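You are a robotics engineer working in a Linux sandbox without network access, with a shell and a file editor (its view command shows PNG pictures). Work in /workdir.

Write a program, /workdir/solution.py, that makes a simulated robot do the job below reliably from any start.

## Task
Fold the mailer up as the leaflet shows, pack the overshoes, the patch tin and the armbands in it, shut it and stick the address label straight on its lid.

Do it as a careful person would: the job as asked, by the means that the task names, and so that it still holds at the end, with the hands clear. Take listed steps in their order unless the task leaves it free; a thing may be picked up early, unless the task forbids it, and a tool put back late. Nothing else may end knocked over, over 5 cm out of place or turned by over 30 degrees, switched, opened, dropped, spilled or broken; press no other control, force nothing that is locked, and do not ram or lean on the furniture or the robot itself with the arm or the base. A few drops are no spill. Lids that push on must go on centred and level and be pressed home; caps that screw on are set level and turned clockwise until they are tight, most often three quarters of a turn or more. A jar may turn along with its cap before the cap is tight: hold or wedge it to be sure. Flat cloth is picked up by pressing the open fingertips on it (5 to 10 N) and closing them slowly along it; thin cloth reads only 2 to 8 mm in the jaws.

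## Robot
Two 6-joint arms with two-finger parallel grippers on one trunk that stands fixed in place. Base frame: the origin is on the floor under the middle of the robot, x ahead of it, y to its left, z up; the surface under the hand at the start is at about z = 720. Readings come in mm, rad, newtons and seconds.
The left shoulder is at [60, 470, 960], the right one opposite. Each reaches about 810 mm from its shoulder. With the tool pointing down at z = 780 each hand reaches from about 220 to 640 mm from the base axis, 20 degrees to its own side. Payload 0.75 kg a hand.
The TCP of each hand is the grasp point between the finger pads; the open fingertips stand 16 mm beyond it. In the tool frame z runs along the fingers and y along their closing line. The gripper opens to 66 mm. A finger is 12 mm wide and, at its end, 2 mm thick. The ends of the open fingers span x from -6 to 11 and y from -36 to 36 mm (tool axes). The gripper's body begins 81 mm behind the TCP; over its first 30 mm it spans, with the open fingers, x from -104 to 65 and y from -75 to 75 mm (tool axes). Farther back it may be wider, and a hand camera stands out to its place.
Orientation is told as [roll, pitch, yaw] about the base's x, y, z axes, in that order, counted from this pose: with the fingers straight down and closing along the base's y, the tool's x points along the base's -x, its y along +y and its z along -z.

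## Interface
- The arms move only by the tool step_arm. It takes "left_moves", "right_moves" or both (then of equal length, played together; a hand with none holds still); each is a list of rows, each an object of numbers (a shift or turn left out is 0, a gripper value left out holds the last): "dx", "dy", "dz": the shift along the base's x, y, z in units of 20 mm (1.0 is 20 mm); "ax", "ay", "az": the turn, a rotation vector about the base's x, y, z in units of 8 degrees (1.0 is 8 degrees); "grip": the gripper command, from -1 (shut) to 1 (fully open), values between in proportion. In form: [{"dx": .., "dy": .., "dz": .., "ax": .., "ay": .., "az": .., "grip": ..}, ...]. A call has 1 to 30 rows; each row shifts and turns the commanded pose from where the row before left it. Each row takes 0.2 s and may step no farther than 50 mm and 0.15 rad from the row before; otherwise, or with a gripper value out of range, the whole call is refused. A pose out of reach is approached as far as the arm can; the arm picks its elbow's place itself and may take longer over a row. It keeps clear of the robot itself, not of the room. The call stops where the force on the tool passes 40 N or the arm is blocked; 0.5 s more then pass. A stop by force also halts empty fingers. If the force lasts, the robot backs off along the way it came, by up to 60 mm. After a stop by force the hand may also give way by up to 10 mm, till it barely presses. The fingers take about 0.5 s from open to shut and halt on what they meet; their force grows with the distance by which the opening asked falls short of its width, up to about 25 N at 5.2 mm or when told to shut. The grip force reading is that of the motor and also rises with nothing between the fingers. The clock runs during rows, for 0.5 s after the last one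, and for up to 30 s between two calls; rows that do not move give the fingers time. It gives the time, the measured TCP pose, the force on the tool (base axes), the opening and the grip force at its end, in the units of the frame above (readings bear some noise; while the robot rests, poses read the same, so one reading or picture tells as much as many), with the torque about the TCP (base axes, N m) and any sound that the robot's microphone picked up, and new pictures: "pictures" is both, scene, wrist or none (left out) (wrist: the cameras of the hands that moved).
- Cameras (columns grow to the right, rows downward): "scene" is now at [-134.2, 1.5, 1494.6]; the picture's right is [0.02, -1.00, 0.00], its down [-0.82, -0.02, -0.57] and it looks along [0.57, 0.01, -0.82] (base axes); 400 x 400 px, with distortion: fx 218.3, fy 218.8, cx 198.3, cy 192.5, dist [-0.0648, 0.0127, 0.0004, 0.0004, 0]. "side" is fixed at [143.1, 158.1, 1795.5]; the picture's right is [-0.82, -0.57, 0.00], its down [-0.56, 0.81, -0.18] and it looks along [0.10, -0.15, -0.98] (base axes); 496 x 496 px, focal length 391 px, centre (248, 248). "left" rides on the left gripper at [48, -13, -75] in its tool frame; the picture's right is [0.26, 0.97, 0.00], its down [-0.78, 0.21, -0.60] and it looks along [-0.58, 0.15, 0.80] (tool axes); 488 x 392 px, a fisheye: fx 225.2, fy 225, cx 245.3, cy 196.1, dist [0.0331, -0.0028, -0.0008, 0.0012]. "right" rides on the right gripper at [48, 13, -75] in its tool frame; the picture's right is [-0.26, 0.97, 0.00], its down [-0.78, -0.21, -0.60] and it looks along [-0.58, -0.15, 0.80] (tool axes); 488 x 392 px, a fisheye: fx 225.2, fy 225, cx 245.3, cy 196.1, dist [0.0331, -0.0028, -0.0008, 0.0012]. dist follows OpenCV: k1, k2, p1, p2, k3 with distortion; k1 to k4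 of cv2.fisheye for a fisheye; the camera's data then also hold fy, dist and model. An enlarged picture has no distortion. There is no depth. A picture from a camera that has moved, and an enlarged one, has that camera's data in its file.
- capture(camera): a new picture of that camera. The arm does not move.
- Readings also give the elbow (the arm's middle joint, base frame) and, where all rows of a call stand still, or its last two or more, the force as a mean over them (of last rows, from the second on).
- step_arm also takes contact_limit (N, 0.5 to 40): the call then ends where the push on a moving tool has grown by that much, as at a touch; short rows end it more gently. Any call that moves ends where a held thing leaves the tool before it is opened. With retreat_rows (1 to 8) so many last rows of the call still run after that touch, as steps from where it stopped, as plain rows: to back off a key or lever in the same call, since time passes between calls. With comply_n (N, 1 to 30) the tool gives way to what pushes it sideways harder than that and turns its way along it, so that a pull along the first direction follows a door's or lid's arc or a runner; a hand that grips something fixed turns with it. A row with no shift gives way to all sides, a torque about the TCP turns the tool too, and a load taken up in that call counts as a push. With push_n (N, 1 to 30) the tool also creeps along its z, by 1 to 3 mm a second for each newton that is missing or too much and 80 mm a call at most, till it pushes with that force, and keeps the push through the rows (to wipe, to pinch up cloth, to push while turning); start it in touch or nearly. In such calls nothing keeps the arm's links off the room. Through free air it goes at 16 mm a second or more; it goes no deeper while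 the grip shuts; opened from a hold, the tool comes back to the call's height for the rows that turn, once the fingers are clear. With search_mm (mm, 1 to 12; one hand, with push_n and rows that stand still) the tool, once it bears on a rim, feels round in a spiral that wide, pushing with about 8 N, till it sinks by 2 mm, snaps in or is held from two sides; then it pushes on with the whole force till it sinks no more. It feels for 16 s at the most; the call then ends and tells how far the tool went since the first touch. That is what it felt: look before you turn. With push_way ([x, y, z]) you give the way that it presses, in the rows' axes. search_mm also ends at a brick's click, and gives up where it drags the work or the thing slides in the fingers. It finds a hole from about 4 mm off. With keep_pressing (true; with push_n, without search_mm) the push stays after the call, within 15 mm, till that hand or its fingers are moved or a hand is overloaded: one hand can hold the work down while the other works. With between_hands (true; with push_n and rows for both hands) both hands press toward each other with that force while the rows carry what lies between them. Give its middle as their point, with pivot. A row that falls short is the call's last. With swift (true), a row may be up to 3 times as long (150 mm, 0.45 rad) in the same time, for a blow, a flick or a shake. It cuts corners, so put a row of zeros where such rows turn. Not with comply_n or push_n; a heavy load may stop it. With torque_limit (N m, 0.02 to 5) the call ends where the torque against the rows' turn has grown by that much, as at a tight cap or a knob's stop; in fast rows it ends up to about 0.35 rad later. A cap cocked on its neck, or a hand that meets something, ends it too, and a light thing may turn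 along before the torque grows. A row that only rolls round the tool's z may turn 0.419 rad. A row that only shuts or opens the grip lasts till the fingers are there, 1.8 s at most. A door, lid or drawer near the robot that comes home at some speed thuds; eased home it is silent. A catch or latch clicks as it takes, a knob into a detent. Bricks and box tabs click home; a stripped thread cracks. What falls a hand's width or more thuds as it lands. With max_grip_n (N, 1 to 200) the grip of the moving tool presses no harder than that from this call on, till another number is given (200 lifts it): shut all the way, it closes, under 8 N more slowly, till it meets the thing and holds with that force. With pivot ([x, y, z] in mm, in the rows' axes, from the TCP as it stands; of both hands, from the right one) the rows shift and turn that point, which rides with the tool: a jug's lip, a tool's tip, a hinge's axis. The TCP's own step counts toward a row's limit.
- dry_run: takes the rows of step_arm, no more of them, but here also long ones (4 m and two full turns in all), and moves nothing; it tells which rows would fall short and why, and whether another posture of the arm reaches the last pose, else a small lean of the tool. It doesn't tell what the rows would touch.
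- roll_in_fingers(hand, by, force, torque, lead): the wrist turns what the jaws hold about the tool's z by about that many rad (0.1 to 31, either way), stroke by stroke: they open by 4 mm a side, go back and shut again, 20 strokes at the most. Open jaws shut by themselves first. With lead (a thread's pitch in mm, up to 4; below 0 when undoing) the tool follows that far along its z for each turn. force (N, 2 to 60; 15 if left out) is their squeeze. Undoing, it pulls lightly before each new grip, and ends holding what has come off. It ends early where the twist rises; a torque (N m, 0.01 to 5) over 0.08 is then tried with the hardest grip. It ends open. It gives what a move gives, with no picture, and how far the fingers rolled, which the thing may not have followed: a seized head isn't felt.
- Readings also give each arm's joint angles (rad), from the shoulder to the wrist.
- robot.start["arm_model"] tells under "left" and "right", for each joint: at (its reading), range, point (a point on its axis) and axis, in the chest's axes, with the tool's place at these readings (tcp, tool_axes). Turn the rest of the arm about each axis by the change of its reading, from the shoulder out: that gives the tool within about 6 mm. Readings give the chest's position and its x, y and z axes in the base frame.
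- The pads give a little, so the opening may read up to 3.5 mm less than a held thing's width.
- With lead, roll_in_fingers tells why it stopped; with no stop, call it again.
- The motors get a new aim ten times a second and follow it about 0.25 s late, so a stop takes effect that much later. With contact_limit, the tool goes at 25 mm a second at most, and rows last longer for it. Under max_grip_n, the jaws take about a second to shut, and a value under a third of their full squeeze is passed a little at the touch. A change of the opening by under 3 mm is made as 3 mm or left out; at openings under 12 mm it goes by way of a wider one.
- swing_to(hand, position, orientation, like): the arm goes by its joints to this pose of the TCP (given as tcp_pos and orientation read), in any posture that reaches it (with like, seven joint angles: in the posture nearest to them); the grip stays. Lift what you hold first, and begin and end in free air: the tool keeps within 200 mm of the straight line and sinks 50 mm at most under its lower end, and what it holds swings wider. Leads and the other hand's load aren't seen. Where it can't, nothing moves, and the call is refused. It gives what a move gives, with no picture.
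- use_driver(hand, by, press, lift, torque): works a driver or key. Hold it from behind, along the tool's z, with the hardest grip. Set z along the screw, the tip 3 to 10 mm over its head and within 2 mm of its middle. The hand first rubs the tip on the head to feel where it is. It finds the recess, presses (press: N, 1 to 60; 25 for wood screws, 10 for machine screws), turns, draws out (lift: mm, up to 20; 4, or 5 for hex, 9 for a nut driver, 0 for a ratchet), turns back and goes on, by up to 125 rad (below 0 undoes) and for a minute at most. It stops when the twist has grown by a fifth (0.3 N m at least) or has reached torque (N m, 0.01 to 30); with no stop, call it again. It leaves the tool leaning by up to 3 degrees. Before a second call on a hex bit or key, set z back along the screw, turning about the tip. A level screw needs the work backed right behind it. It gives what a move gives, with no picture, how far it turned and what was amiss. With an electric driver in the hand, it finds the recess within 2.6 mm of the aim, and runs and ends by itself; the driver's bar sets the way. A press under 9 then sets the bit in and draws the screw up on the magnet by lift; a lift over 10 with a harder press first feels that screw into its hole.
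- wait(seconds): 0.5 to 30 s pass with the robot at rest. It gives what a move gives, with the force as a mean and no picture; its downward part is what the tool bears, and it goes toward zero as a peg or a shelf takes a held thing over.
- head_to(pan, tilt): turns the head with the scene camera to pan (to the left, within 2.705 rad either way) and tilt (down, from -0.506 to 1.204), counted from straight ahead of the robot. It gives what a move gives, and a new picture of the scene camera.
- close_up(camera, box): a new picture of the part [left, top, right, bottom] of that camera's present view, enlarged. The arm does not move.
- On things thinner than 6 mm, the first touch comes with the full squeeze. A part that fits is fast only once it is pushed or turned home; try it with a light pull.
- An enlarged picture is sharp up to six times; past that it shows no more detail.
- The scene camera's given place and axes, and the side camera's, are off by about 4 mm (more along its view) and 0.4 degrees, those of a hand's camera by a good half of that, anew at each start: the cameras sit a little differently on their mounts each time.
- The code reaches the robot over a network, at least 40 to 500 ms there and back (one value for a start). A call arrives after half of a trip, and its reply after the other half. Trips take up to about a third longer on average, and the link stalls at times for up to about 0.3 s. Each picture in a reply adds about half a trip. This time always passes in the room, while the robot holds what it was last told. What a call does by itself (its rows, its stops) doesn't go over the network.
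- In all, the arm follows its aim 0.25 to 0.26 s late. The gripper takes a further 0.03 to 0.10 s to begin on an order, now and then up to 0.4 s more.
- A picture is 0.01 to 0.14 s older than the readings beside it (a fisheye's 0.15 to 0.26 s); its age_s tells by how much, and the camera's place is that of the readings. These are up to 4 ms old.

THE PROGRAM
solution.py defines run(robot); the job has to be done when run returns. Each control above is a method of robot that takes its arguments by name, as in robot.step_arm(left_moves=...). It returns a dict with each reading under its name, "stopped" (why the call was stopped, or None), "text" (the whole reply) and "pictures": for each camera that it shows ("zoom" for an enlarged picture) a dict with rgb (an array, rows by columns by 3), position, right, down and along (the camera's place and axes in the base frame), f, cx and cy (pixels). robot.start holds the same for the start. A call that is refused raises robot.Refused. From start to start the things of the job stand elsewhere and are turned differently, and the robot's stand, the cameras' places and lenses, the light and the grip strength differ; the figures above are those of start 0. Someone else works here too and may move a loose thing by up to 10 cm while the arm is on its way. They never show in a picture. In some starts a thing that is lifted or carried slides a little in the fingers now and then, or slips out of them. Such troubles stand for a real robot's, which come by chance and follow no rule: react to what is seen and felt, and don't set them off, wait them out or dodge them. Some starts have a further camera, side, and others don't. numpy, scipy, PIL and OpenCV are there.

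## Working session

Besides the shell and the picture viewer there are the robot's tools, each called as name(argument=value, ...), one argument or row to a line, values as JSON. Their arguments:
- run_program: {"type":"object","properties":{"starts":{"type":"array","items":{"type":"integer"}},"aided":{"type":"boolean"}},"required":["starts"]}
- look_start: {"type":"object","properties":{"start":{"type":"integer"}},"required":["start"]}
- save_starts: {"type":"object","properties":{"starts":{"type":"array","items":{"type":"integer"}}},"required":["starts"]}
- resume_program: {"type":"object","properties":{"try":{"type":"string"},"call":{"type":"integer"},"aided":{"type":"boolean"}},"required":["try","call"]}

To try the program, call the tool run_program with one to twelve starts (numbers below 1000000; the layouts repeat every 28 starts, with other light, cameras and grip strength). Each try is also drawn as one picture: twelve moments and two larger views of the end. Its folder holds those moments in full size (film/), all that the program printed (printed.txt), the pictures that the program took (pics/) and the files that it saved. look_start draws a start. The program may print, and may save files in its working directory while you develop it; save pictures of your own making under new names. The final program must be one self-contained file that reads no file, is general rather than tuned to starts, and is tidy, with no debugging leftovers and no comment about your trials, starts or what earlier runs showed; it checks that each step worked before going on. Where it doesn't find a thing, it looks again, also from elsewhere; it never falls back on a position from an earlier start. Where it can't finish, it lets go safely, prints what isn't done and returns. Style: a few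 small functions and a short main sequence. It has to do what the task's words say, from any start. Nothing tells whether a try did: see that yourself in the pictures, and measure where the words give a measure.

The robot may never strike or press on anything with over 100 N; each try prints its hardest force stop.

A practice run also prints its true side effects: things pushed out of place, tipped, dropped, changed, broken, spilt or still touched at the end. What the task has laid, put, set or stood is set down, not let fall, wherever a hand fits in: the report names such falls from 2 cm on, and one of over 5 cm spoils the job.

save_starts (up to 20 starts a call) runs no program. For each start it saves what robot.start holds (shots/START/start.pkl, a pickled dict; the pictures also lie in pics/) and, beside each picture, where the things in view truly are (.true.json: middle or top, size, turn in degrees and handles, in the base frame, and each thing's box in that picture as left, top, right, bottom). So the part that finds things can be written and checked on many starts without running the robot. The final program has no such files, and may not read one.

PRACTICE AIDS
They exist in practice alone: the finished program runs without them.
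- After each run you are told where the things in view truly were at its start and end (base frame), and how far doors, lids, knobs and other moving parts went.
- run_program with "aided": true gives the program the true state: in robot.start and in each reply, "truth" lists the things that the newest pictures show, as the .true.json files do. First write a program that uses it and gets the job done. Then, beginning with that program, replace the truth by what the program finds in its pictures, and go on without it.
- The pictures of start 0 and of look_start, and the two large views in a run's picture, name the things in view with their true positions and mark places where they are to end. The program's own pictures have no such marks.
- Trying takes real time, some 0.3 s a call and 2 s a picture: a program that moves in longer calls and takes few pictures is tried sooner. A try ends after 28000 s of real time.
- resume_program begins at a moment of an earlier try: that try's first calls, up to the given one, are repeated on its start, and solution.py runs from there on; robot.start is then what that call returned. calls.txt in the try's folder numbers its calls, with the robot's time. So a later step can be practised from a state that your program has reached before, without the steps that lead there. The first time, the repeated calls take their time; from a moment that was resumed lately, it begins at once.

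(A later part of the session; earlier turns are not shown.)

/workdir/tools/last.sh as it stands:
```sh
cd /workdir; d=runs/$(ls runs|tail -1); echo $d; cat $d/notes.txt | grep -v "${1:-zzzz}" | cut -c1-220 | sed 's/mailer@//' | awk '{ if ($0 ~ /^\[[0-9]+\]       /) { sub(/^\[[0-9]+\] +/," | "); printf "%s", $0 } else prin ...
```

resume_program(
  try="050_start9",
  call=139,
  aided=true,
)

```text
start 9: the program ran to its end; ended at 354 s after 68 calls; force stops 0; side effects: none; picture: runs/053_start9/film.png
truly, at the start (base frame, mm): mailer middle [333.0, 29.0, 721.0], turned -91.0 degrees; overshoes middle [394.0, 490.0, 737.0], turned 93.0 degrees; mailer inside top [337.0, 29.0, 723.0], turned -91.0 degrees; patch tin middle [415.0, 392.0, 737.0], turned 9.0 degrees; armbands middle [418.0, 314.0, 737.0], turned 14.0 degrees; address label middle [368.0, -263.0, 795.0], turned -118.0 degrees; mailer front wall middle [247.0, 30.0, 721.0], turned to 0.0 degrees (shut 90.0, open 0.0); mailer right front ear middle [247.0, -83.0, 721.0], turned to -0.0 degrees (shut 90.0, open 0.0); small order board middle [408.0, 406.0, 724.0], turned 9.0 degrees; mailer right outer wall middle [331.0, -96.0, 721.0], turned to -0.0 degrees (shut 90.0, open 0.0); mailer back wall middle [418.0, 29.0, 721.0], turned to -0.0 degrees (shut 90.0, open 0.0); mailer left front ear middle [250.0, 144.0, 721.0], turned to -0.0 degrees (shut 90.0, open 0.0); mailer left outer wall middle [334.0, 154.0, 721.0], turned to -0.0 degrees (shut 90.0, open 0.0); mailer right wall top middle [331.0, -130.0, 721.0], turned to 0.0 degrees (shut 90.0, open 0.0); mailer right back ear middle [416.0, -85.0, 721.0], turned to 0.0 degrees (shut 90.0, open 0.0); mailer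 left wall top middle [334.0, 189.0, 721.0], turned to 0.0 degrees (shut 90.0, open 0.0)
truly, at the end (base frame, mm): mailer middle [350.0, 19.0, 722.0], turned -90.0 degrees; overshoes middle [394.0, 490.0, 737.0], turned 93.0 degrees; mailer inside top [354.0, 19.0, 723.0], turned -90.0 degrees; patch tin middle [415.0, 392.0, 737.0], turned 9.0 degrees; armbands middle [418.0, 314.0, 737.0], turned 14.0 degrees; address label middle [368.0, -263.0, 795.0], turned -118.0 degrees; mailer front wall middle [264.0, 20.0, 722.0], turned to -0.0 degrees (shut 90.0, open 0.0); mailer left front ear middle [267.0, 133.0, 722.0], turned to 0.0 degrees (shut 90.0, open 0.0); mailer right front ear middle [265.0, -94.0, 722.0], turned to 0.0 degrees (shut 90.0, open 0.0); mailer left outer wall middle [351.0, 144.0, 721.0], turned to -0.0 degrees (shut 90.0, open 0.0); mailer left wall top middle [351.0, 179.0, 722.0], turned to 0.5 degrees (shut 90.0, open 0.0); mailer right outer wall middle [349.0, -106.0, 722.0], turned to -0.0 degrees (shut 90.0, open 0.0); mailer left inner wall middle [351.0, 213.0, 722.0], turned to 0.5 degrees (shut 90.0, open 0.0); mailer right back ear middle [422.0, -74.0, 755.0], turned to 84.9 degrees (shut 90.0, open 0.0); mailer right wall top middle [348.0, -141.0, 722.0], turned to 0.2 degrees (shut 90.0, open 0.0); mailer back wall middle [433.0, 18.0, 733.0], turned to 21.3 degrees (shut 90.0, open 0.0)
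truly, parts that move: mailer front wall turns from 90 (shut) to 0 (open) degrees: 0 at the start, 0 to 0.7 on the way, -0 at the end; mailer right front ear turns from 90 (shut) to 0 (open) degrees: -0 at the start, -0 to 8.5 on the way, 0 at the end; mailer right outer wall turns from 90 (shut) to 0 (open) degrees: -0 at the start, -0 to -0 on the way, -0 at the end; mailer back wall turns from 90 (shut) to 0 (open) degrees: -0 at the start, -0 to 21.3 on the way, 21.3 at the end; mailer left front ear turns from 90 (shut) to 0 (open) degrees: -0 at the start, -0 to 10.7 on the way, 0 at the end; mailer left outer wall turns from 90 (shut) to 0 (open) degrees: -0 at the start, -0 to 0.1 on the way, -0 at the end; mailer right wall top turns from 90 (shut) to 0 (open) degrees: 0 at the start, 0 to 0.3 on the way, 0.2 at the end; mailer right back ear turns from 90 (shut) to 0 (open) degrees: 0 at the start, 0 to 85 on the way, 84.9 at the end
```

```bash
sh /workdir/tools/last.sh
```

```text
runs/053_start9

[146] look Lbaea=86 bawa=21 [359.0, 23.0, 721.0],-91.0,0
[150] r 5 [137.5 -81.5  -0.2]0.9 [137.6 -81.9   7.2]0.6 ear 8.5 [356.1  24.6 -90.2]
[155] r 5 [139.3 -81.3   0. ]1.2 [139.4 -81.2   3.3]0.9 ear 3.9 [356.1  23.  -90.3]
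[160] r 5 [137.3 -82.4   0.2]0.9 [135.4 -81.5   9.5]0.0 ear 0.3 [356.1  23.6 -90.2]
[165] r 7 [137.8 -81.3   0.2]1.2 [137.7 -81.1   6.5]1.2 ear 7.8 [356.1  23.  -90.3]
[170] r 7 [137.4 -81.3  -0. ]0.9 [137.3 -81.7   5.2]0.9 ear 6.4 [355.9  23.  -90.5]
[180] look Rbaea=85 bawa=21 [353.0, 27.0, 721.0],-91.0,0
[184] l 5 [138.2 -81.7   0.1]1.5 [137.8 -81.6   6.6]1.5 ear 7.6 [350.1  27.9 -90.7]
[189] l 5 [139.7 -81.1   0. ]1.2 [139.6 -80.6   4.9]1.2 ear 5.6 [350.9  28.6 -91. ]
[194] l 5 [138.6 -81.8   0.7]0.9 [138.3 -81.7   5.7]0.9 ear 6.0 [350.6  28.6 -91. ]
[199] l 7 [138.3 -83.8   0. ]1.2 [138.3 -83.5   8.4]1.2 ear 9.5 [350.9  28.6 -91. ]
[204] l 7 [138.5 -82.4  -0.1]1.5 [137.8 -82.3   8.8]0.9 ear 10.7 [350.9  28.6 -91. ]
```

```bash
cd /workdir && wc -l src/*.py && cat src/a_kin.py src/b_ctl.py
```

```text
   92 src/a_kin.py
  202 src/b_ctl.py
  285 src/c_vis.py
  192 src/d_box.py
  161 src/dev.py
  101 src/e_fold.py
   25 src/exp.py
   39 src/f_sides.py
 1097 total
import cv2
import numpy as np
from scipy.ndimage import map_coordinates
from scipy.optimize import least_squares
from scipy.spatial.transform import Rotation

# ---------------------------------------------------------------- kinematics

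SIDE = {"right": 1, "left": -1}
DOWN = np.diag([-1.0, 1.0, -1.0])                       # tool axes with the fingers straight down
FLANGE = np.array([[0, 0, 1], [0, 1, 0], [-1, 0, 0.0]])  # tool axes in the last link's axes
TIP = np.array([3.8, 0.0, 16.0])                        # middle of the fingers' ends, from the TCP
HAND = 199.7                                            # wrist to TCP
LIMITS = np.array([[-3.0, -1.75, 0.7, -2.93, 0.2, -2.93], [3.0, 1.18, 3.05, 2.93, 2.14, 2.93]])
FRICTION = np.radians([0.18, 1.08, 0.56, 0.25, 0.25, 0.2])  # how far each joint trails its command
STIFFNESS = 1000.0 * np.array([130, 280, 440, 120, 150, 30])   # of the joints, N mm per rad
TABLE = 720.0


class Trouble(Exception):
    """A step could not be done."""


def vec(*a):
    return np.array(a, float)


def unit(v):
    return v / (np.linalg.norm(v, axis=-1, keepdims=True) + 1e-12)


def rot_x(a):
    c, s = np.cos(a), np.sin(a)
    return np.array([[1, 0, 0], [0, c, -s], [0, s, c]])


def rot_y(a):
    c, s = np.cos(a), np.sin(a)
    return np.array([[c, 0, s], [0, 1, 0], [-s, 0, c]])


def rot_z(a):
    c, s = np.cos(a), np.sin(a)
    return np.array([[c, -s, 0], [s, c, 0], [0, 0, 1]])


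def turn(w):
    return cv2.Rodrigues(np.asarray(w, float))[0]


def turn_of(R):
    return Rotation.from_matrix(R).as_rotvec()


def tool(toward=0.0, lean=0.0, yaw=None):
    """Tool axes: fingers down, turned by yaw, then leant so that they point toward an azimuth (degrees)."""
    a = np.radians(toward)
    return turn(np.radians(lean) * vec(np.sin(a), -np.cos(a), 0)) @ rot_z(a if yaw is None else np.radians(yaw)) @ DOWN


def chain(hand, q):
    """TCP, tool axes, and the points and axes of the joints."""
    s = SIDE[hand]
    shoulder = vec(60, -470 * s, 960)
    waist = rot_z(s * q[0])
    elbow = shoulder + waist @ rot_y(q[1]) @ vec(60, 0, 300)
    fore = waist @ rot_y(q[1] + q[2] - np.pi / 2)
    wrist = elbow + 300 * fore[:, 0]
    rolled = fore @ rot_x(s * q[3])
    last = rolled @ rot_y(q[4]) @ rot_x(s * q[5])
    points = np.array([shoulder, shoulder, elbow, wrist, wrist, wrist])
    axes = np.array([s * waist[:, 2], waist[:, 1], waist[:, 1], s * fore[:, 0], rolled[:, 1], s * last[:, 0]])
    return wrist + HAND * last[:, 0], last @ FLANGE, points, axes


def joints_for(hand, tcp, R, near=None):
    """Joint angles for a TCP pose, with the wrist as in 'near' or else bent forward; None if the arm is too short."""
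    s = SIDE[hand]
    last = R @ FLANGE.T
    w = tcp - HAND * last[:, 0] - vec(60, -470 * s, 960)
    a, r, upper, bend = np.arctan2(w[1], w[0]), np.hypot(w[0], w[1]), np.hypot(60, 300), np.arctan2(60, 300)
    d = np.hypot(r, w[2])
    if d > upper + 299:
        return None
    q2 = np.pi / 2 - np.arctan2(w[2], r) - np.arccos((upper**2 + d * d - 300**2) / (2 * upper * d)) - bend
    q3 = np.pi - np.arccos((upper**2 + 300**2 - d * d) / (2 * upper * 300)) + bend
    M = (rot_z(a) @ rot_y(q2 + q3 - np.pi / 2)).T @ last
    both = [vec(s * a, q2, q3, s * np.arctan2(g * M[1, 0], -g * M[2, 0]), g * np.arccos(np.clip(M[0, 0], -1, 1)),
                s * np.arctan2(g * M[0, 1], g * M[0, 2])) for g in (1, -1)]
    return both[0] if near is None else min(both, key=lambda q: np.abs(q - near)[3:].sum())


# ---------------------------------------------------------------- moving the arms

class Arm:
    """One arm: where its fingertips truly are, and what to command so that they get to a goal."""

    def __init__(self, hand, reply):
        self.hand = hand
        self.set_errors(np.zeros(18))
        self.opening = 66.0
        self.q = np.delete(reply[hand + "_joint angles"], 2)
        self.command = (reply[hand + "_tcp_pos"] + vec(0, 0, 4), DOWN)
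        self.drift = np.zeros(6)        # what the joints' commands are off by, learned in free motion
        self.bent = np.zeros(6)         # what they are ahead by in order to exert a force
        self.read(reply)
        self.aim = self.q
        self.goal = self.pose()

    def read(self, reply):
        tcp = np.array(reply[self.hand + "_tcp_pos"])
        R = Rotation.from_euler("xyz", reply[self.hand + "_orientation"]).as_matrix() @ DOWN
        told = np.delete(reply[self.hand + "_joint angles"], 2)
        fine = joints_for(self.hand, tcp, R, told)
        self.q = told if fine is None or np.abs(fine - told).max() > 0.02 else fine
        self.gap = reply[self.hand + "_opening"]
        self.force = np.array(reply[self.hand + "_force"])

    def set_errors(self, errors):
        """Joint offsets, shift and turn of the arm's foot, shift and turn of its camera (mm, degrees)."""
        self.offsets, self.mount = np.radians(errors[:6]), errors[12:]
        self.foot_turn = turn(np.radians(errors[9:12]))
        foot = vec(60, -470 * SIDE[self.hand], 960)
        self.foot_shift = errors[6:9] + foot - self.foot_turn @ foot

    def pose(self, q=None):
        """True place of the fingertips and true tool axes."""
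        tcp, R = chain(self.hand, (self.q if q is None else q) + self.offsets)[:2]
        return self.foot_turn @ (tcp + R @ TIP) + self.foot_shift, self.foot_turn @ R

    def solve(self, p, R, near=None):
        """Joint readings that put the fingertips here, leant a little where the joints ask for it; None if out of reach."""
        back = self.foot_turn.T
        q = joints_for(self.hand, back @ (p - R @ TIP - self.foot_shift), back @ R)
        if q is not None:
            q = q - self.offsets
            if np.all((q > LIMITS[0]) & (q < LIMITS[1])) and (near is None or np.abs(q - near).max() < 1.5):
                return q
        if near is None:
            out = unit((p - vec(60, -470 * SIDE[self.hand], 0)) * [1, 1, 0])
            near = q if q is not None else self.solve(p - 40 * out, R)

        def misfit(q):
            at, axes = self.pose(q)
            return np.r_[at - p, 10 * turn_of(axes @ R.T), 0.3 * (q - near)]

        if near is not None:
            fit = least_squares(misfit, np.clip(near, LIMITS[0] + 1e-3, LIMITS[1] - 1e-3), bounds=LIMITS, x_scale=0.1, max_nfev=25)
            if np.linalg.norm(fit.fun[:3]) < 1 and np.linalg.norm(fit.fun[3:6]) < 5:
                return fit.x

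    def joints(self, pose, near=None):
        q = self.solve(*pose[:2], near)
        if q is None:
            raise Trouble(f"the {self.hand} hand cannot reach {pose[0].round()}")
        return q

    def slack(self):
        """By how much each joint's command leads the joint."""
        told = joints_for(self.hand, *self.command, self.q)
        return np.zeros(6) if told is None else told - self.q - self.drift - self.bent

    def commands(self, path):
        """Command poses for a path of joint angles and fingertip forces: each joint is led by its friction and its load."""
        lead, before, out = np.clip(self.slack(), -FRICTION, FRICTION), self.q + self.bent, []
        for q, force in path:
            tcp, _, points, axes = chain(self.hand, q)
            give = np.cross(axes, tcp - points) / STIFFNESS[:, None]
            self.bent = give @ force
            bias = 5 * (give[:, :2] @ force[:2]) * [1, 0, 1, 1, 1, 1] + [0, force[2] < -1, 0, 0, 0, 0]
            lead = np.clip(lead + 12 * (q + self.bent - before) + bias, -FRICTION, FRICTION)
            before = q + self.bent
            out.append(chain(self.hand, before + lead + self.drift)[:2])
        self.lead, self.aim = lead, path[-1][0]
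        return out

    def learn(self):
        """After a free motion: put what is left of the error down to the commands."""
        slack = self.slack()
        sliding = np.abs(self.lead) > 0.99 * FRICTION
        extra = np.where(sliding, slack - self.lead, slack - np.clip(slack, -FRICTION, FRICTION))
        self.drift += 0.8 * np.clip(extra, -0.03, 0.03)


def load(pose):
    """The force that a pose is to be held with; a pose is a place, tool axes and perhaps a force."""
    return pose[2] if len(pose) > 2 else np.zeros(3)


def between(a, b, t):
    return a[0] + t * (b[0] - a[0]), turn(t * turn_of(b[1] @ a[1].T)) @ a[1], load(a) + t * (load(b) - load(a))


def apart(a, b):
    return np.linalg.norm(np.r_[b[0] - a[0], 1.3 * (load(b) - load(a))]), np.linalg.norm(turn_of(b[1] @ a[1].T))


class Rig:
    """The robot, moved by true fingertip poses."""

    def __init__(self, robot):
        self.robot = robot
        self.arms = {hand: Arm(hand, robot.start) for hand in SIDE}
        self.sounds = []

    def call(self, name, **args):
        reply = getattr(self.robot, name)(**args)
        if "left_tcp_pos" in reply:
            for arm in self.arms.values():
                arm.read(reply)
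        return reply

    def play(self, paths, jaws={}):
        """Send joint paths of equal length, one row for each point; jaws gives openings to reach on the way."""
        poses = {hand: self.arms[hand].commands(path) for hand, path in paths.items()}
        rows = {hand: [] for hand in paths}
        at = {hand: self.arms[hand].command for hand in paths}
        count = len(next(iter(poses.values())))
        for k in range(count):
            for hand, mm in jaws.items():
                self.arms[hand].opening += (mm - self.arms[hand].opening) / (count - k)
            gaps = [apart(at[hand], poses[hand][k]) for hand in paths]
            parts = int(max(max(d / 48, a / 0.145) for d, a in gaps)) + 1
            for hand in paths:
                shift, spin = poses[hand][k][0] - at[hand][0], turn_of(poses[hand][k][1] @ at[hand][1].T)
                values = np.r_[shift / 20 / parts, np.degrees(spin) / 8 / parts, self.arms[hand].opening / 33 - 1]
                rows[hand] += [dict(zip(("dx", "dy", "dz", "ax", "ay", "az", "grip"), values.tolist()))] * parts
                at[hand] = poses[hand][k]
        for k in range(0, len(next(iter(rows.values()))), 30):
            reply = self.call("step_arm", **{hand + "_moves": r[k:k + 30] for hand, r in rows.items()})
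            if reply["stopped"] or "out of reach" in reply["text"]:
                for hand in paths:
                    arm = self.arms[hand]
                    arm.command, arm.goal, arm.aim = chain(hand, arm.q)[:2], arm.pose(), arm.q
                    arm.drift, arm.bent = np.zeros(6), np.zeros(6)
                raise Trouble("the arm was stopped: " + str(reply["stopped"] or "out of reach"))
        for hand in paths:
            self.arms[hand].command = at[hand]
        return reply

    def move(self, step=20.0, free=True, jaws={}, **ways):
        """Move hands along straight lines through fingertip poses; each hand gets equally many."""
        ways = {hand: [self.arms[hand].goal] + (w if isinstance(w, list) else [w]) for hand, w in ways.items()}
        paths = {hand: [] for hand in ways}
        for k in range(1, len(next(iter(ways.values())))):
            gaps = [apart(w[k - 1], w[k]) for w in ways.values()]
            n = int(max(max(d / step, a / min(0.13, step / 100)) for d, a in gaps)) + 1
            t = 0.0
            while t < 0.9999:
                now = {hand: paths[hand][-1][0] if paths[hand] else self.arms[hand].aim for hand in ways}
                for part in (1 / n, 0.5 / n, 0.25 / n):
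                    later = min(1.0, t + part)
                    then = {hand: self.arms[hand].joints(between(w[k - 1], w[k], later), now[hand]) for hand, w in ways.items()}
                    if max(np.abs(then[hand] - now[hand]).max() for hand in ways) < 0.2:
                        break
                t = later
                for hand, w in ways.items():
                    paths[hand].append((then[hand], between(w[k - 1], w[k], t)[2]))
        reply = self.play(paths, jaws)
        for hand, w in ways.items():
            self.arms[hand].goal = w[-1]
            if free is True or (free and hand in free):
                self.arms[hand].learn()
        return reply

    def swing(self, **goals):
        """Move hands through free air by their joints, with the wrist in its usual posture."""
        ends = {hand: self.arms[hand].joints(goal) for hand, goal in goals.items()}
        n = int(max(np.max(np.abs(q - self.arms[hand].q) / [0.07, 0.07, 0.08, 0.13, 0.13, 0.13])
                    for hand, q in ends.items())) + 1
        self.play({hand: [(q, np.zeros(3)) for q in np.linspace(self.arms[hand].q, end, n + 1)[1:]] for hand, end in ends.items()})
        for hand, goal in goals.items():
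            self.arms[hand].goal = goal
            self.arms[hand].learn()

    def miss(self, hand):
        return self.arms[hand].pose()[0] - self.arms[hand].goal[0]

    def settle(self, *hands, within=1.0, tries=4):
        """Correct free hands until they are at their goals."""
        for _ in range(tries):
            off = [hand for hand in hands if np.linalg.norm(self.miss(hand)) > within]
            if not off:
                return
            self.move(**{hand: self.arms[hand].goal for hand in off})

    def grip(self, force=200, **openings):
        """Set the jaws' opening in mm and their greatest force, with the arms at rest."""
        for hand, mm in openings.items():
            self.arms[hand].opening = float(np.clip(mm, 0, 66))
        return self.call("step_arm", **{hand + "_moves": [{"grip": self.arms[hand].opening / 33 - 1}] * 2
                                        for hand in openings}, max_grip_n=force)
```

```bash
cd /workdir && cat src/d_box.py src/e_fold.py src/f_sides.py
```

```text
# ---------------------------------------------------------------- the mailer's panels

MID = 1.5       # height of the card's middle above the table


def both_halves(half):
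    return half + [(-u, v) for u, v in half[::-1]]


def make_panels():
    """Each panel: its parent, a point on its crease, the crease's axis, and its outline as it lies flat."""
    panels = {
        "base": (None, (0, 0), (1, 0), both_halves([(93.3, -54), (93.3, 54)])),
        "front": ("base", (0, -54), (-1, 0), both_halves([(5.2, -107.1), (9.1, -111.1), (11.2, -116.7), (90, -116.7), (90, -54)])),
        "back": ("base", (0, 54), (1, 0), both_halves([(90, 54), (90, 117)])),
        "lid": ("back", (0, 117), (1, 0), both_halves([(82.3, 117), (82.3, 221.5)])),
        "flap": ("lid", (0, 221.5), (1, 0), both_halves([(77.2, 221.5), (77.1, 256.7), (75.6, 263.9), (71.7, 270.1), (64, 276), (55.8, 277.8)]))}
    ear = [(90, 57), (135.5, 57), (139.3, 61.1), (139.3, 98.7), (114.8, 113), (90, 114.7)]
    sides = {
        "front ear": ("front", 90, [(u, -v) for u, v in ear]),
        "back ear": ("back", 90, ear),
        "wing": ("lid", 82.3, [(82.3, 119), (90.5, 120.6), (99.4, 124.3), (108, 130), (118.2, 139.8), (127.6, 151.5), (135.6, 164),
                               (135.5, 195.5), (82.3, 214.7)]),
        "outer": ("base", 93.3, [(93.3, -55.4), (156.6, -55.4), (156.6, 55.4), (93.3, 55.4)]),
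        "top": ("outer", 156.6, [(156.6, -51.2), (163.2, -51), (163.2, 51), (156.6, 51.2)]),
        "inner": ("top", 163.2, [(163.2, -51), (223.5, -48), (223.5, 48), (163.2, 51)])}
    for hand, s in SIDE.items():
        for name, (parent, u, outline) in sides.items():
            panels[f"{hand} {name}"] = (parent if parent in panels else f"{hand} {parent}", (s * u, 0), (0, -s),
                                        [(s * a, b) for a, b in outline])
    return panels


PANELS = make_panels()


def panel_poses(place, angles):
    """For each panel, the frame that takes its flat coordinates (w = 0 on the card's middle) into the room."""
    poses = {"base": (place[0] + place[1] @ vec(0, 0, MID), place[1])}
    for name, (parent, point, axis, _) in PANELS.items():
        if parent:
            p, R = poses[parent]
            fold = turn(np.radians(angles.get(name, 0.0)) * vec(*axis, 0))
            poses[name] = p + R @ (vec(*point, 0) - fold @ vec(*point, 0)), R @ fold
    return poses


MIRROR = np.diag([1.0, -1.0, 1.0])
OTHER = {"left": "right", "right": "left"}


def spot(rig, hand, point, aim, finger=0, opening=None):
    """Fingertip pose at a point of the mailer, told as for the right hand and mirrored for the left.

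    aim is as for tool(), with the lid's direction as azimuth 0; finger (1 or -1) puts that finger's inner edge there."""
    s, (at, B) = SIDE[hand], place_of(*rig.blank)
    R = aim if np.ndim(aim) == 2 else tool(*aim)
    R = rot_z(np.radians(rig.blank[2] + 90)) @ (R if s == 1 else MIRROR @ R @ MIRROR)
    opening = rig.arms[hand].opening if opening is None else opening
    return at + B @ (vec(*point) * [s, 1, 1]) - R[:, 1] * s * finger * opening / 2, R


def arc(radius, angle, behind=0.0):
    """Distance from a crease and height of a point on a panel that has been raised by an angle."""
    a = np.radians(angle)
    return radius * np.cos(a) + behind * np.sin(a), MID + radius * np.sin(a) - behind * np.cos(a)


def on_panel(name, angles, u, v, w=0.0):
    """Point of a right-hand panel in the mailer's frame, and the panel's turn in the axes of an aim."""
    p, R = panel_poses(place_of(0, 0, 0, 0), angles)[name]
    return p + R @ vec(u, v, w), rot_z(-np.pi / 2) @ R @ rot_z(np.pi / 2)


def shifted(pose, by):
    return pose[0] + by, pose[1]


def pushing(pose, force):
    return pose[0], pose[1], force


def pressing(pose, newtons):
    return pushing(pose, vec(0, 0, -newtons))


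def touching(rig, hand, u, v, aim):
    """Pose of shut fingertips that rest on the flat card."""
    p, R = spot(rig, hand, (u, v, 3), aim)
    return p + [0, 0, 5 * abs(R[2, 0]) + 2.5 * abs(R[2, 1])], R


def press(rig, newtons, **poses):
    """Come down on these poses from above and press."""
    rig.move(**{hand: [shifted(pose, vec(0, 0, z)) for z in (22, 5)] for hand, pose in poses.items()})
    rig.move(step=6, free=False, **{hand: [pressing(pose, 2), pressing(pose, newtons)] for hand, pose in poses.items()})


def backed(pose, mm):
    return shifted(pose, -mm * pose[1][:, 2])


def leave(rig, hand, back=0.0, up=0.0):
    """Draw a hand back along its fingers and upward, and take it aside."""
    rig.move(step=15, **{hand: shifted(backed(rig.arms[hand].pose(), back), vec(0, 0, up))})
    rig.swing(**{hand: spot(rig, hand, (265, -40, 200), (0, 0, 60))})


def hold(rig, hand, u, v, aim, newtons=12.0):
    """Press the card to the table with shut fingertips."""
    pose = touching(rig, hand, u, v, aim)
    rig.grip(**{hand: 0})
    rig.swing(**{hand: shifted(backed(pose, 50), vec(0, 0, 70))})
    press(rig, newtons, **{hand: pose})


def room(rig, place, outline):
    """How far an outline in the mailer's frame stays from the other things on the table."""
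    at, B = place_of(*place)
    points = outline @ B[:2, :2].T + at[:2]
    gaps = []
    for x, y, yaw, length, width in rig.obstacles.values():
        off = np.abs((points - [x, y]) @ rot_z(np.radians(yaw))[:2, :2]) - [length / 2, width / 2]
        gaps.append((np.linalg.norm(np.maximum(off, 0), axis=1) + np.minimum(off.max(1), 0)).min())
    return min(gaps)


def best_place(rig, wish, reach, outline):
    """The place near a wished one that leaves an outline most room."""
    def worth(place):
        off = np.abs(place - wish)
        return min(room(rig, place, outline), 30) - 0.25 * off[0] - 0.04 * off[1] - 0.6 * off[2]
    return max((wish + [x, y, yaw] for x in range(reach[0], reach[1] + 1, 6) for y in range(-160, 200, 4) for yaw in (-6, -3, 0, 3, 6)), key=worth)


def firm_point(rig, hand):
    """A point of the flat blank on a hand's own side, well away from its cuts."""
    def depth(point):
        return min(14, max(cv2.pointPolygonTest(np.float32(panel[3]), tuple(point), True) for panel in PANELS.values()))
    B = place_of(*rig.blank)[1]
    return max(((B.T @ vec(x, -y * SIDE[hand], 0))[:2] for y in (105, 115, 90, 125, 80) for x in (75, 85, 95, 65)), key=depth)


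def drag(rig, goal, points, outline):
    """Slide the mailer to a place with the shut fingertips of both hands, set on these points of it."""
    def tips(place):
        at, B = place_of(*place)
        return {hand: (at + B @ vec(*points[hand], 3), tool(0, 0, -90 * s)) for hand, s in SIDE.items()}

    def route(by):
        return np.vstack([np.linspace(rig.blank, by, 5)[1:], np.linspace(by, goal, 5)[1:]])

    middle = (rig.blank + goal) / 2
    turns = (rig.blank[2], middle[2], goal[2])
    by = max((vec(middle[0] + x, middle[1] + y, yaw) for x in (-30, -15, 0, 15, 30) for y in range(-45, 46, 15) for yaw in turns),
             key=lambda by: np.mean([min(room(rig, place, outline), 15) for place in route(by)]) - 0.01 * np.abs(by - middle).sum())
    note('route', goal, [round(room(rig, place, outline)) for place in route(by)])
    rig.grip(left=0, right=0)
    start = tips(rig.blank)
    rig.swing(**{hand: shifted(pose, vec(0, 0, 100)) for hand, pose in start.items()})
    press(rig, 5, **start)
    first = {hand: rig.arms[hand].pose()[0] - start[hand][0] for hand in SIDE}
    way = [tips(place) for place in route(by)]
    rig.move(step=8, free=False, **{hand: [pressing(w[hand], 5) for w in way] for hand in SIDE})
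    for _ in range(2):
        lag = {hand: (way[-1][hand][0] + first[hand] - rig.arms[hand].pose()[0]) * [1, 1, 0] for hand in SIDE}
        if max(np.linalg.norm(d) for d in lag.values()) > 3:
            rig.move(step=5, free=False, **{hand: pressing(shifted(rig.arms[hand].goal, lag[hand]), 5) for hand in SIDE})
    rig.move(step=10, **{hand: [shifted(rig.arms[hand].pose(), vec(0, 0, z)) for z in (3, 100)] for hand in SIDE})
    rig.blank = np.array(goal, float)


def lift(rig, hand, height=40.0):
    """Raise a hand straight up from where it is."""
    rig.move(step=10, **{hand: shifted(rig.arms[hand].pose(), vec(0, 0, height))})


def pry(rig, hand, point, radius, aim, upto=40, force=8.0):
    """Raise a flat panel by pushing its edge toward the other hand. point(d, z) lies d from the crease at height z."""
    def at(d, z):
        return spot(rig, hand, point(d, z), aim, -1)

    other = rig.arms[OTHER[hand]]
    held = other.goal
    push = force * unit((other.pose()[0] - at(radius, 0)[0]) * [1, 1, 0])
    rig.move(**{hand: [at(radius + 8, 30), at(radius + 8, 6)]})
    rig.move(step=5, free=False, **{
        hand: [pressing(at(radius + 8, 0), 2), pressing(at(radius, 0), 2), pushing(at(radius, 0), push - [0, 0, 1.5])],
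        other.hand: [held, held, pushing(held, load(held) - 0.4 * push)]})
    rep(rig,'push',hand,-1)
    rig.move(step=4, free=False, **{hand: [pushing(at(*arc(radius, angle, 2)), push) for angle in range(8, upto + 1, 8)]})
    rig.move(free=False, **{other.hand: held})
# ---------------------------------------------------------------- folding

FLAT = rim(CUT, 8.0)[0][:, :2]


def lay_straight(rig):
    """Turn the flat blank to face the robot, with room for a finger beside its left end."""
    goal = best_place(rig, vec(305, 0, -90), (-24, 24), np.vstack([FLAT, [(-250, -12), (-250, 12), (-185, 165), (-185, 195)]]))
    drag(rig, goal, {hand: firm_point(rig, hand) for hand in SIDE}, FLAT)


def move_ahead(rig):
    """Slide the mailer away from the robot's deck, so that the hands can get at its front."""
    goal = best_place(rig, vec(368, 0, -90), (0, 6), FLAT[np.abs(FLAT[:, 1]) < 120])
    drag(rig, goal, {hand: (125 * s, 0) for hand, s in SIDE.items()}, FLAT[np.abs(FLAT[:, 1]) < 120])


WAY = {"back": 1, "front": -1}


def crease_ear(rig, hand, wall):
    """Pry a flat ear up and fold it so far over that it stays standing."""
    v = 82 * WAY[wall]

    def at(d, z, lean, opening):
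        return spot(rig, hand, (90 + d, v, z), (90, lean, 0), -1, opening)

    rig.grip(**{hand: 66})
    rig.swing(**{hand: at(57, 90, 12, 66)})
    hold(rig, OTHER[hand], 25, v, (90, 25, 0))
    look(rig)
    pry(rig, hand, lambda d, z: (90 + d, v, z), 49.3, (90, 12, 0), upto=48, force=6)
    rep(rig,'pried',hand,-1)
    rig.move(step=6, free=False, **{hand: [at(*arc(42, 68, 2), 12, 66), at(*arc(38, 90, 2), 14, 66)]})
    rig.move(step=6, free=False, jaws={hand: 26}, **{hand: [at(*arc(38, 90 + 21 * k, 2), 14 + 6 * k, 66 - 13.3 * k) for k in (1, 2, 3)]})
    rig.call("wait", seconds=3)
    rep(rig,'over',hand,-1)
    rig.move(step=12, **{hand: [at(-15, 45, 30, 26), at(10, 65, 25, 26), at(40, 100, 15, 26)]})
    rig.angles[f"{hand} {wall} ear"] = 85
    lift(rig, OTHER[hand], 70)


def on_ear(rig, hand, wall, angle, grasp, lean):
    """Pose of fingertips round a wall's standing ear; grasp is their distance from the wall's and the ear's crease."""
    ear = f"right {wall} ear"
    point = on_panel(ear, {wall: angle, ear: 85}, 90 + grasp[1], (54 + grasp[0]) * WAY[wall])[0]
    return spot(rig, hand, point, tool(0, lean, 0) @ DOWN @ tool(90, 5, 0))


def take_ear(rig, hand, pose):
    rig.grip(**{hand: 44})
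    rig.swing(**{hand: backed(pose, 70)})
    rig.move(**{hand: pose})
    rig.grip(**{hand: 0})
    rep(rig,'pinched',hand)


def turn_wall(rig, hand, wall):
    """Pinch a wall's standing ear and turn the hand with it about the wall's crease."""
    first = rig.angles.get(wall, 0.0)
    grasp, end, span = ((25, 25), 42, 58) if wall == "back" else ((12, 38), -22, 42)
    turned = min(88, first + span)
    last = 92 if turned > 55 and wall == "front" else turned

    def at(angle):
        pose = on_ear(rig, hand, wall, angle, grasp, end - WAY[wall] * max(0, turned - angle))
        return pressing(pose, np.interp(angle, [turned - 10, turned], [3, 3 if last == turned else 14]))

    take_ear(rig, hand, at(first)[:2])
    rig.move(step=5, free=False, **{hand: [at(angle) for angle in np.linspace(first, last, 10)]})
    rep(rig,'turned',hand)
    rig.call("wait", seconds=8)
    rig.move(step=8, free=False, **{hand: pressing(at(last - 15), 3)})
    rig.grip(**{hand: 30})
    rig.angles[wall] = 0.53 * last
    rig.move(**{hand: backed(at(last - 15), 70)})
    look(rig)


def raise_wall(rig, wall):
    hand = "left" if rig.blank[1] > 0 else "right"
    leave(rig, OTHER[hand])
    look(rig)
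    turn_wall(rig, hand, wall)


def take_front_wall(rig):
    """Straddle the front wall and shut the jaws, so that they stand it upright and hold the mailer by it."""
    def at(v, z, opening):
        return spot(rig, "right", (30, v, z), (90, 14, -90), 1, opening)

    rig.grip(right=66)
    rig.swing(right=at(-40, 110, 66))
    rig.move(right=[at(-40, 60, 66), at(-42, 12, 66)])
    rig.move(step=5, free=False, right=pressing(at(-44, 4, 66), 4))
    rig.move(step=3, free=False, jaws={"right": 12}, right=pressing(at(-49, 4, 12), 4))
    rep(rig,'up','right',1)
    rig.grip(right=0)
    rig.move(step=5, free=False, right=pressing(at(-52.5, 4, 3), 10))
    rig.angles["front"] = 90
    rep(rig,'taken','right')


def lift_side(rig, hand):
    """Pry the end of a side wall off the table."""
    aim = (90, 12, 0)
    rig.grip(**{hand: 66})
    rig.swing(**{hand: spot(rig, hand, (232, 0, 110), aim, -1)})
    look(rig)
    pry(rig, hand, lambda d, z: (160 + d, 0, z), 63.5, aim, upto=48)
    rig.call("wait", seconds=2)
    rep(rig,'side pried',hand,-1)
    rig.move(**{hand: [spot(rig, hand, point, aim, -1) for point in ((222, 0, 55), (228, 0, 110))]})
    rig.angles.update({hand + " top": 10, hand + " inner": 10})


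def on_side(rig, hand, outer, roll, radius, off, lean, opening, lower=0):
    """Pose with the inner fingertip at the underside of a side's inner wall."""
    angles = {"right outer": outer, "right top": roll / 2, "right inner": roll / 2}
    point = on_panel("right inner", angles, 163.2 + radius, -8, -off)[0] + vec(0.35, 0, -1) * lower
    return spot(rig, hand, point, tool(0, 9, 0) @ DOWN @ tool(90, lean, 180), -1, opening)


def roll_side(rig, hand):
    """Stand an outer wall up, roll the inner wall over the ears, and pinch the two until the tabs click."""
    def go(opening, *way, step=8):
        rig.move(step=step, free=False, jaws={hand: opening}, **{hand: [on_side(rig, hand, *w) for w in way]})
        rep(rig,str(way[-1][:2]),hand,-1)

    start = on_side(rig, hand, 0, 22, 72, 0, 15, 0, 17)
    rig.grip(**{hand: 0})
    rig.swing(**{hand: shifted(start, vec(0, 0, 90))})
    rig.move(**{hand: start})
    go(0, (0, 25, 60, 1, 15, 0, 14), (3, 48, 60, 1, 15, 0, 14), (12, 70, 60, 1, 15, 0, 14), (28, 85, 60, 1, 15, 0, 14), (48, 90, 46, 3, 15, 0))
    go(66, (58, 92, 45, 3, 15, 66), step=3)
    go(66, (75, 95, 44, 2, 12, 66), (90, 102, 43, 2, 10, 66), (92, 120, 43, 2, 6, 66))
    go(32, (92, 138, 43, 2, 3, 46), (91, 155, 44, 2, 0, 32), step=4)
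    go(8, (90, 180, 44, 2, 0, 8), step=3)
    rig.grip(**{hand: 0})
    rep(rig,'pinched',hand,-1)
```

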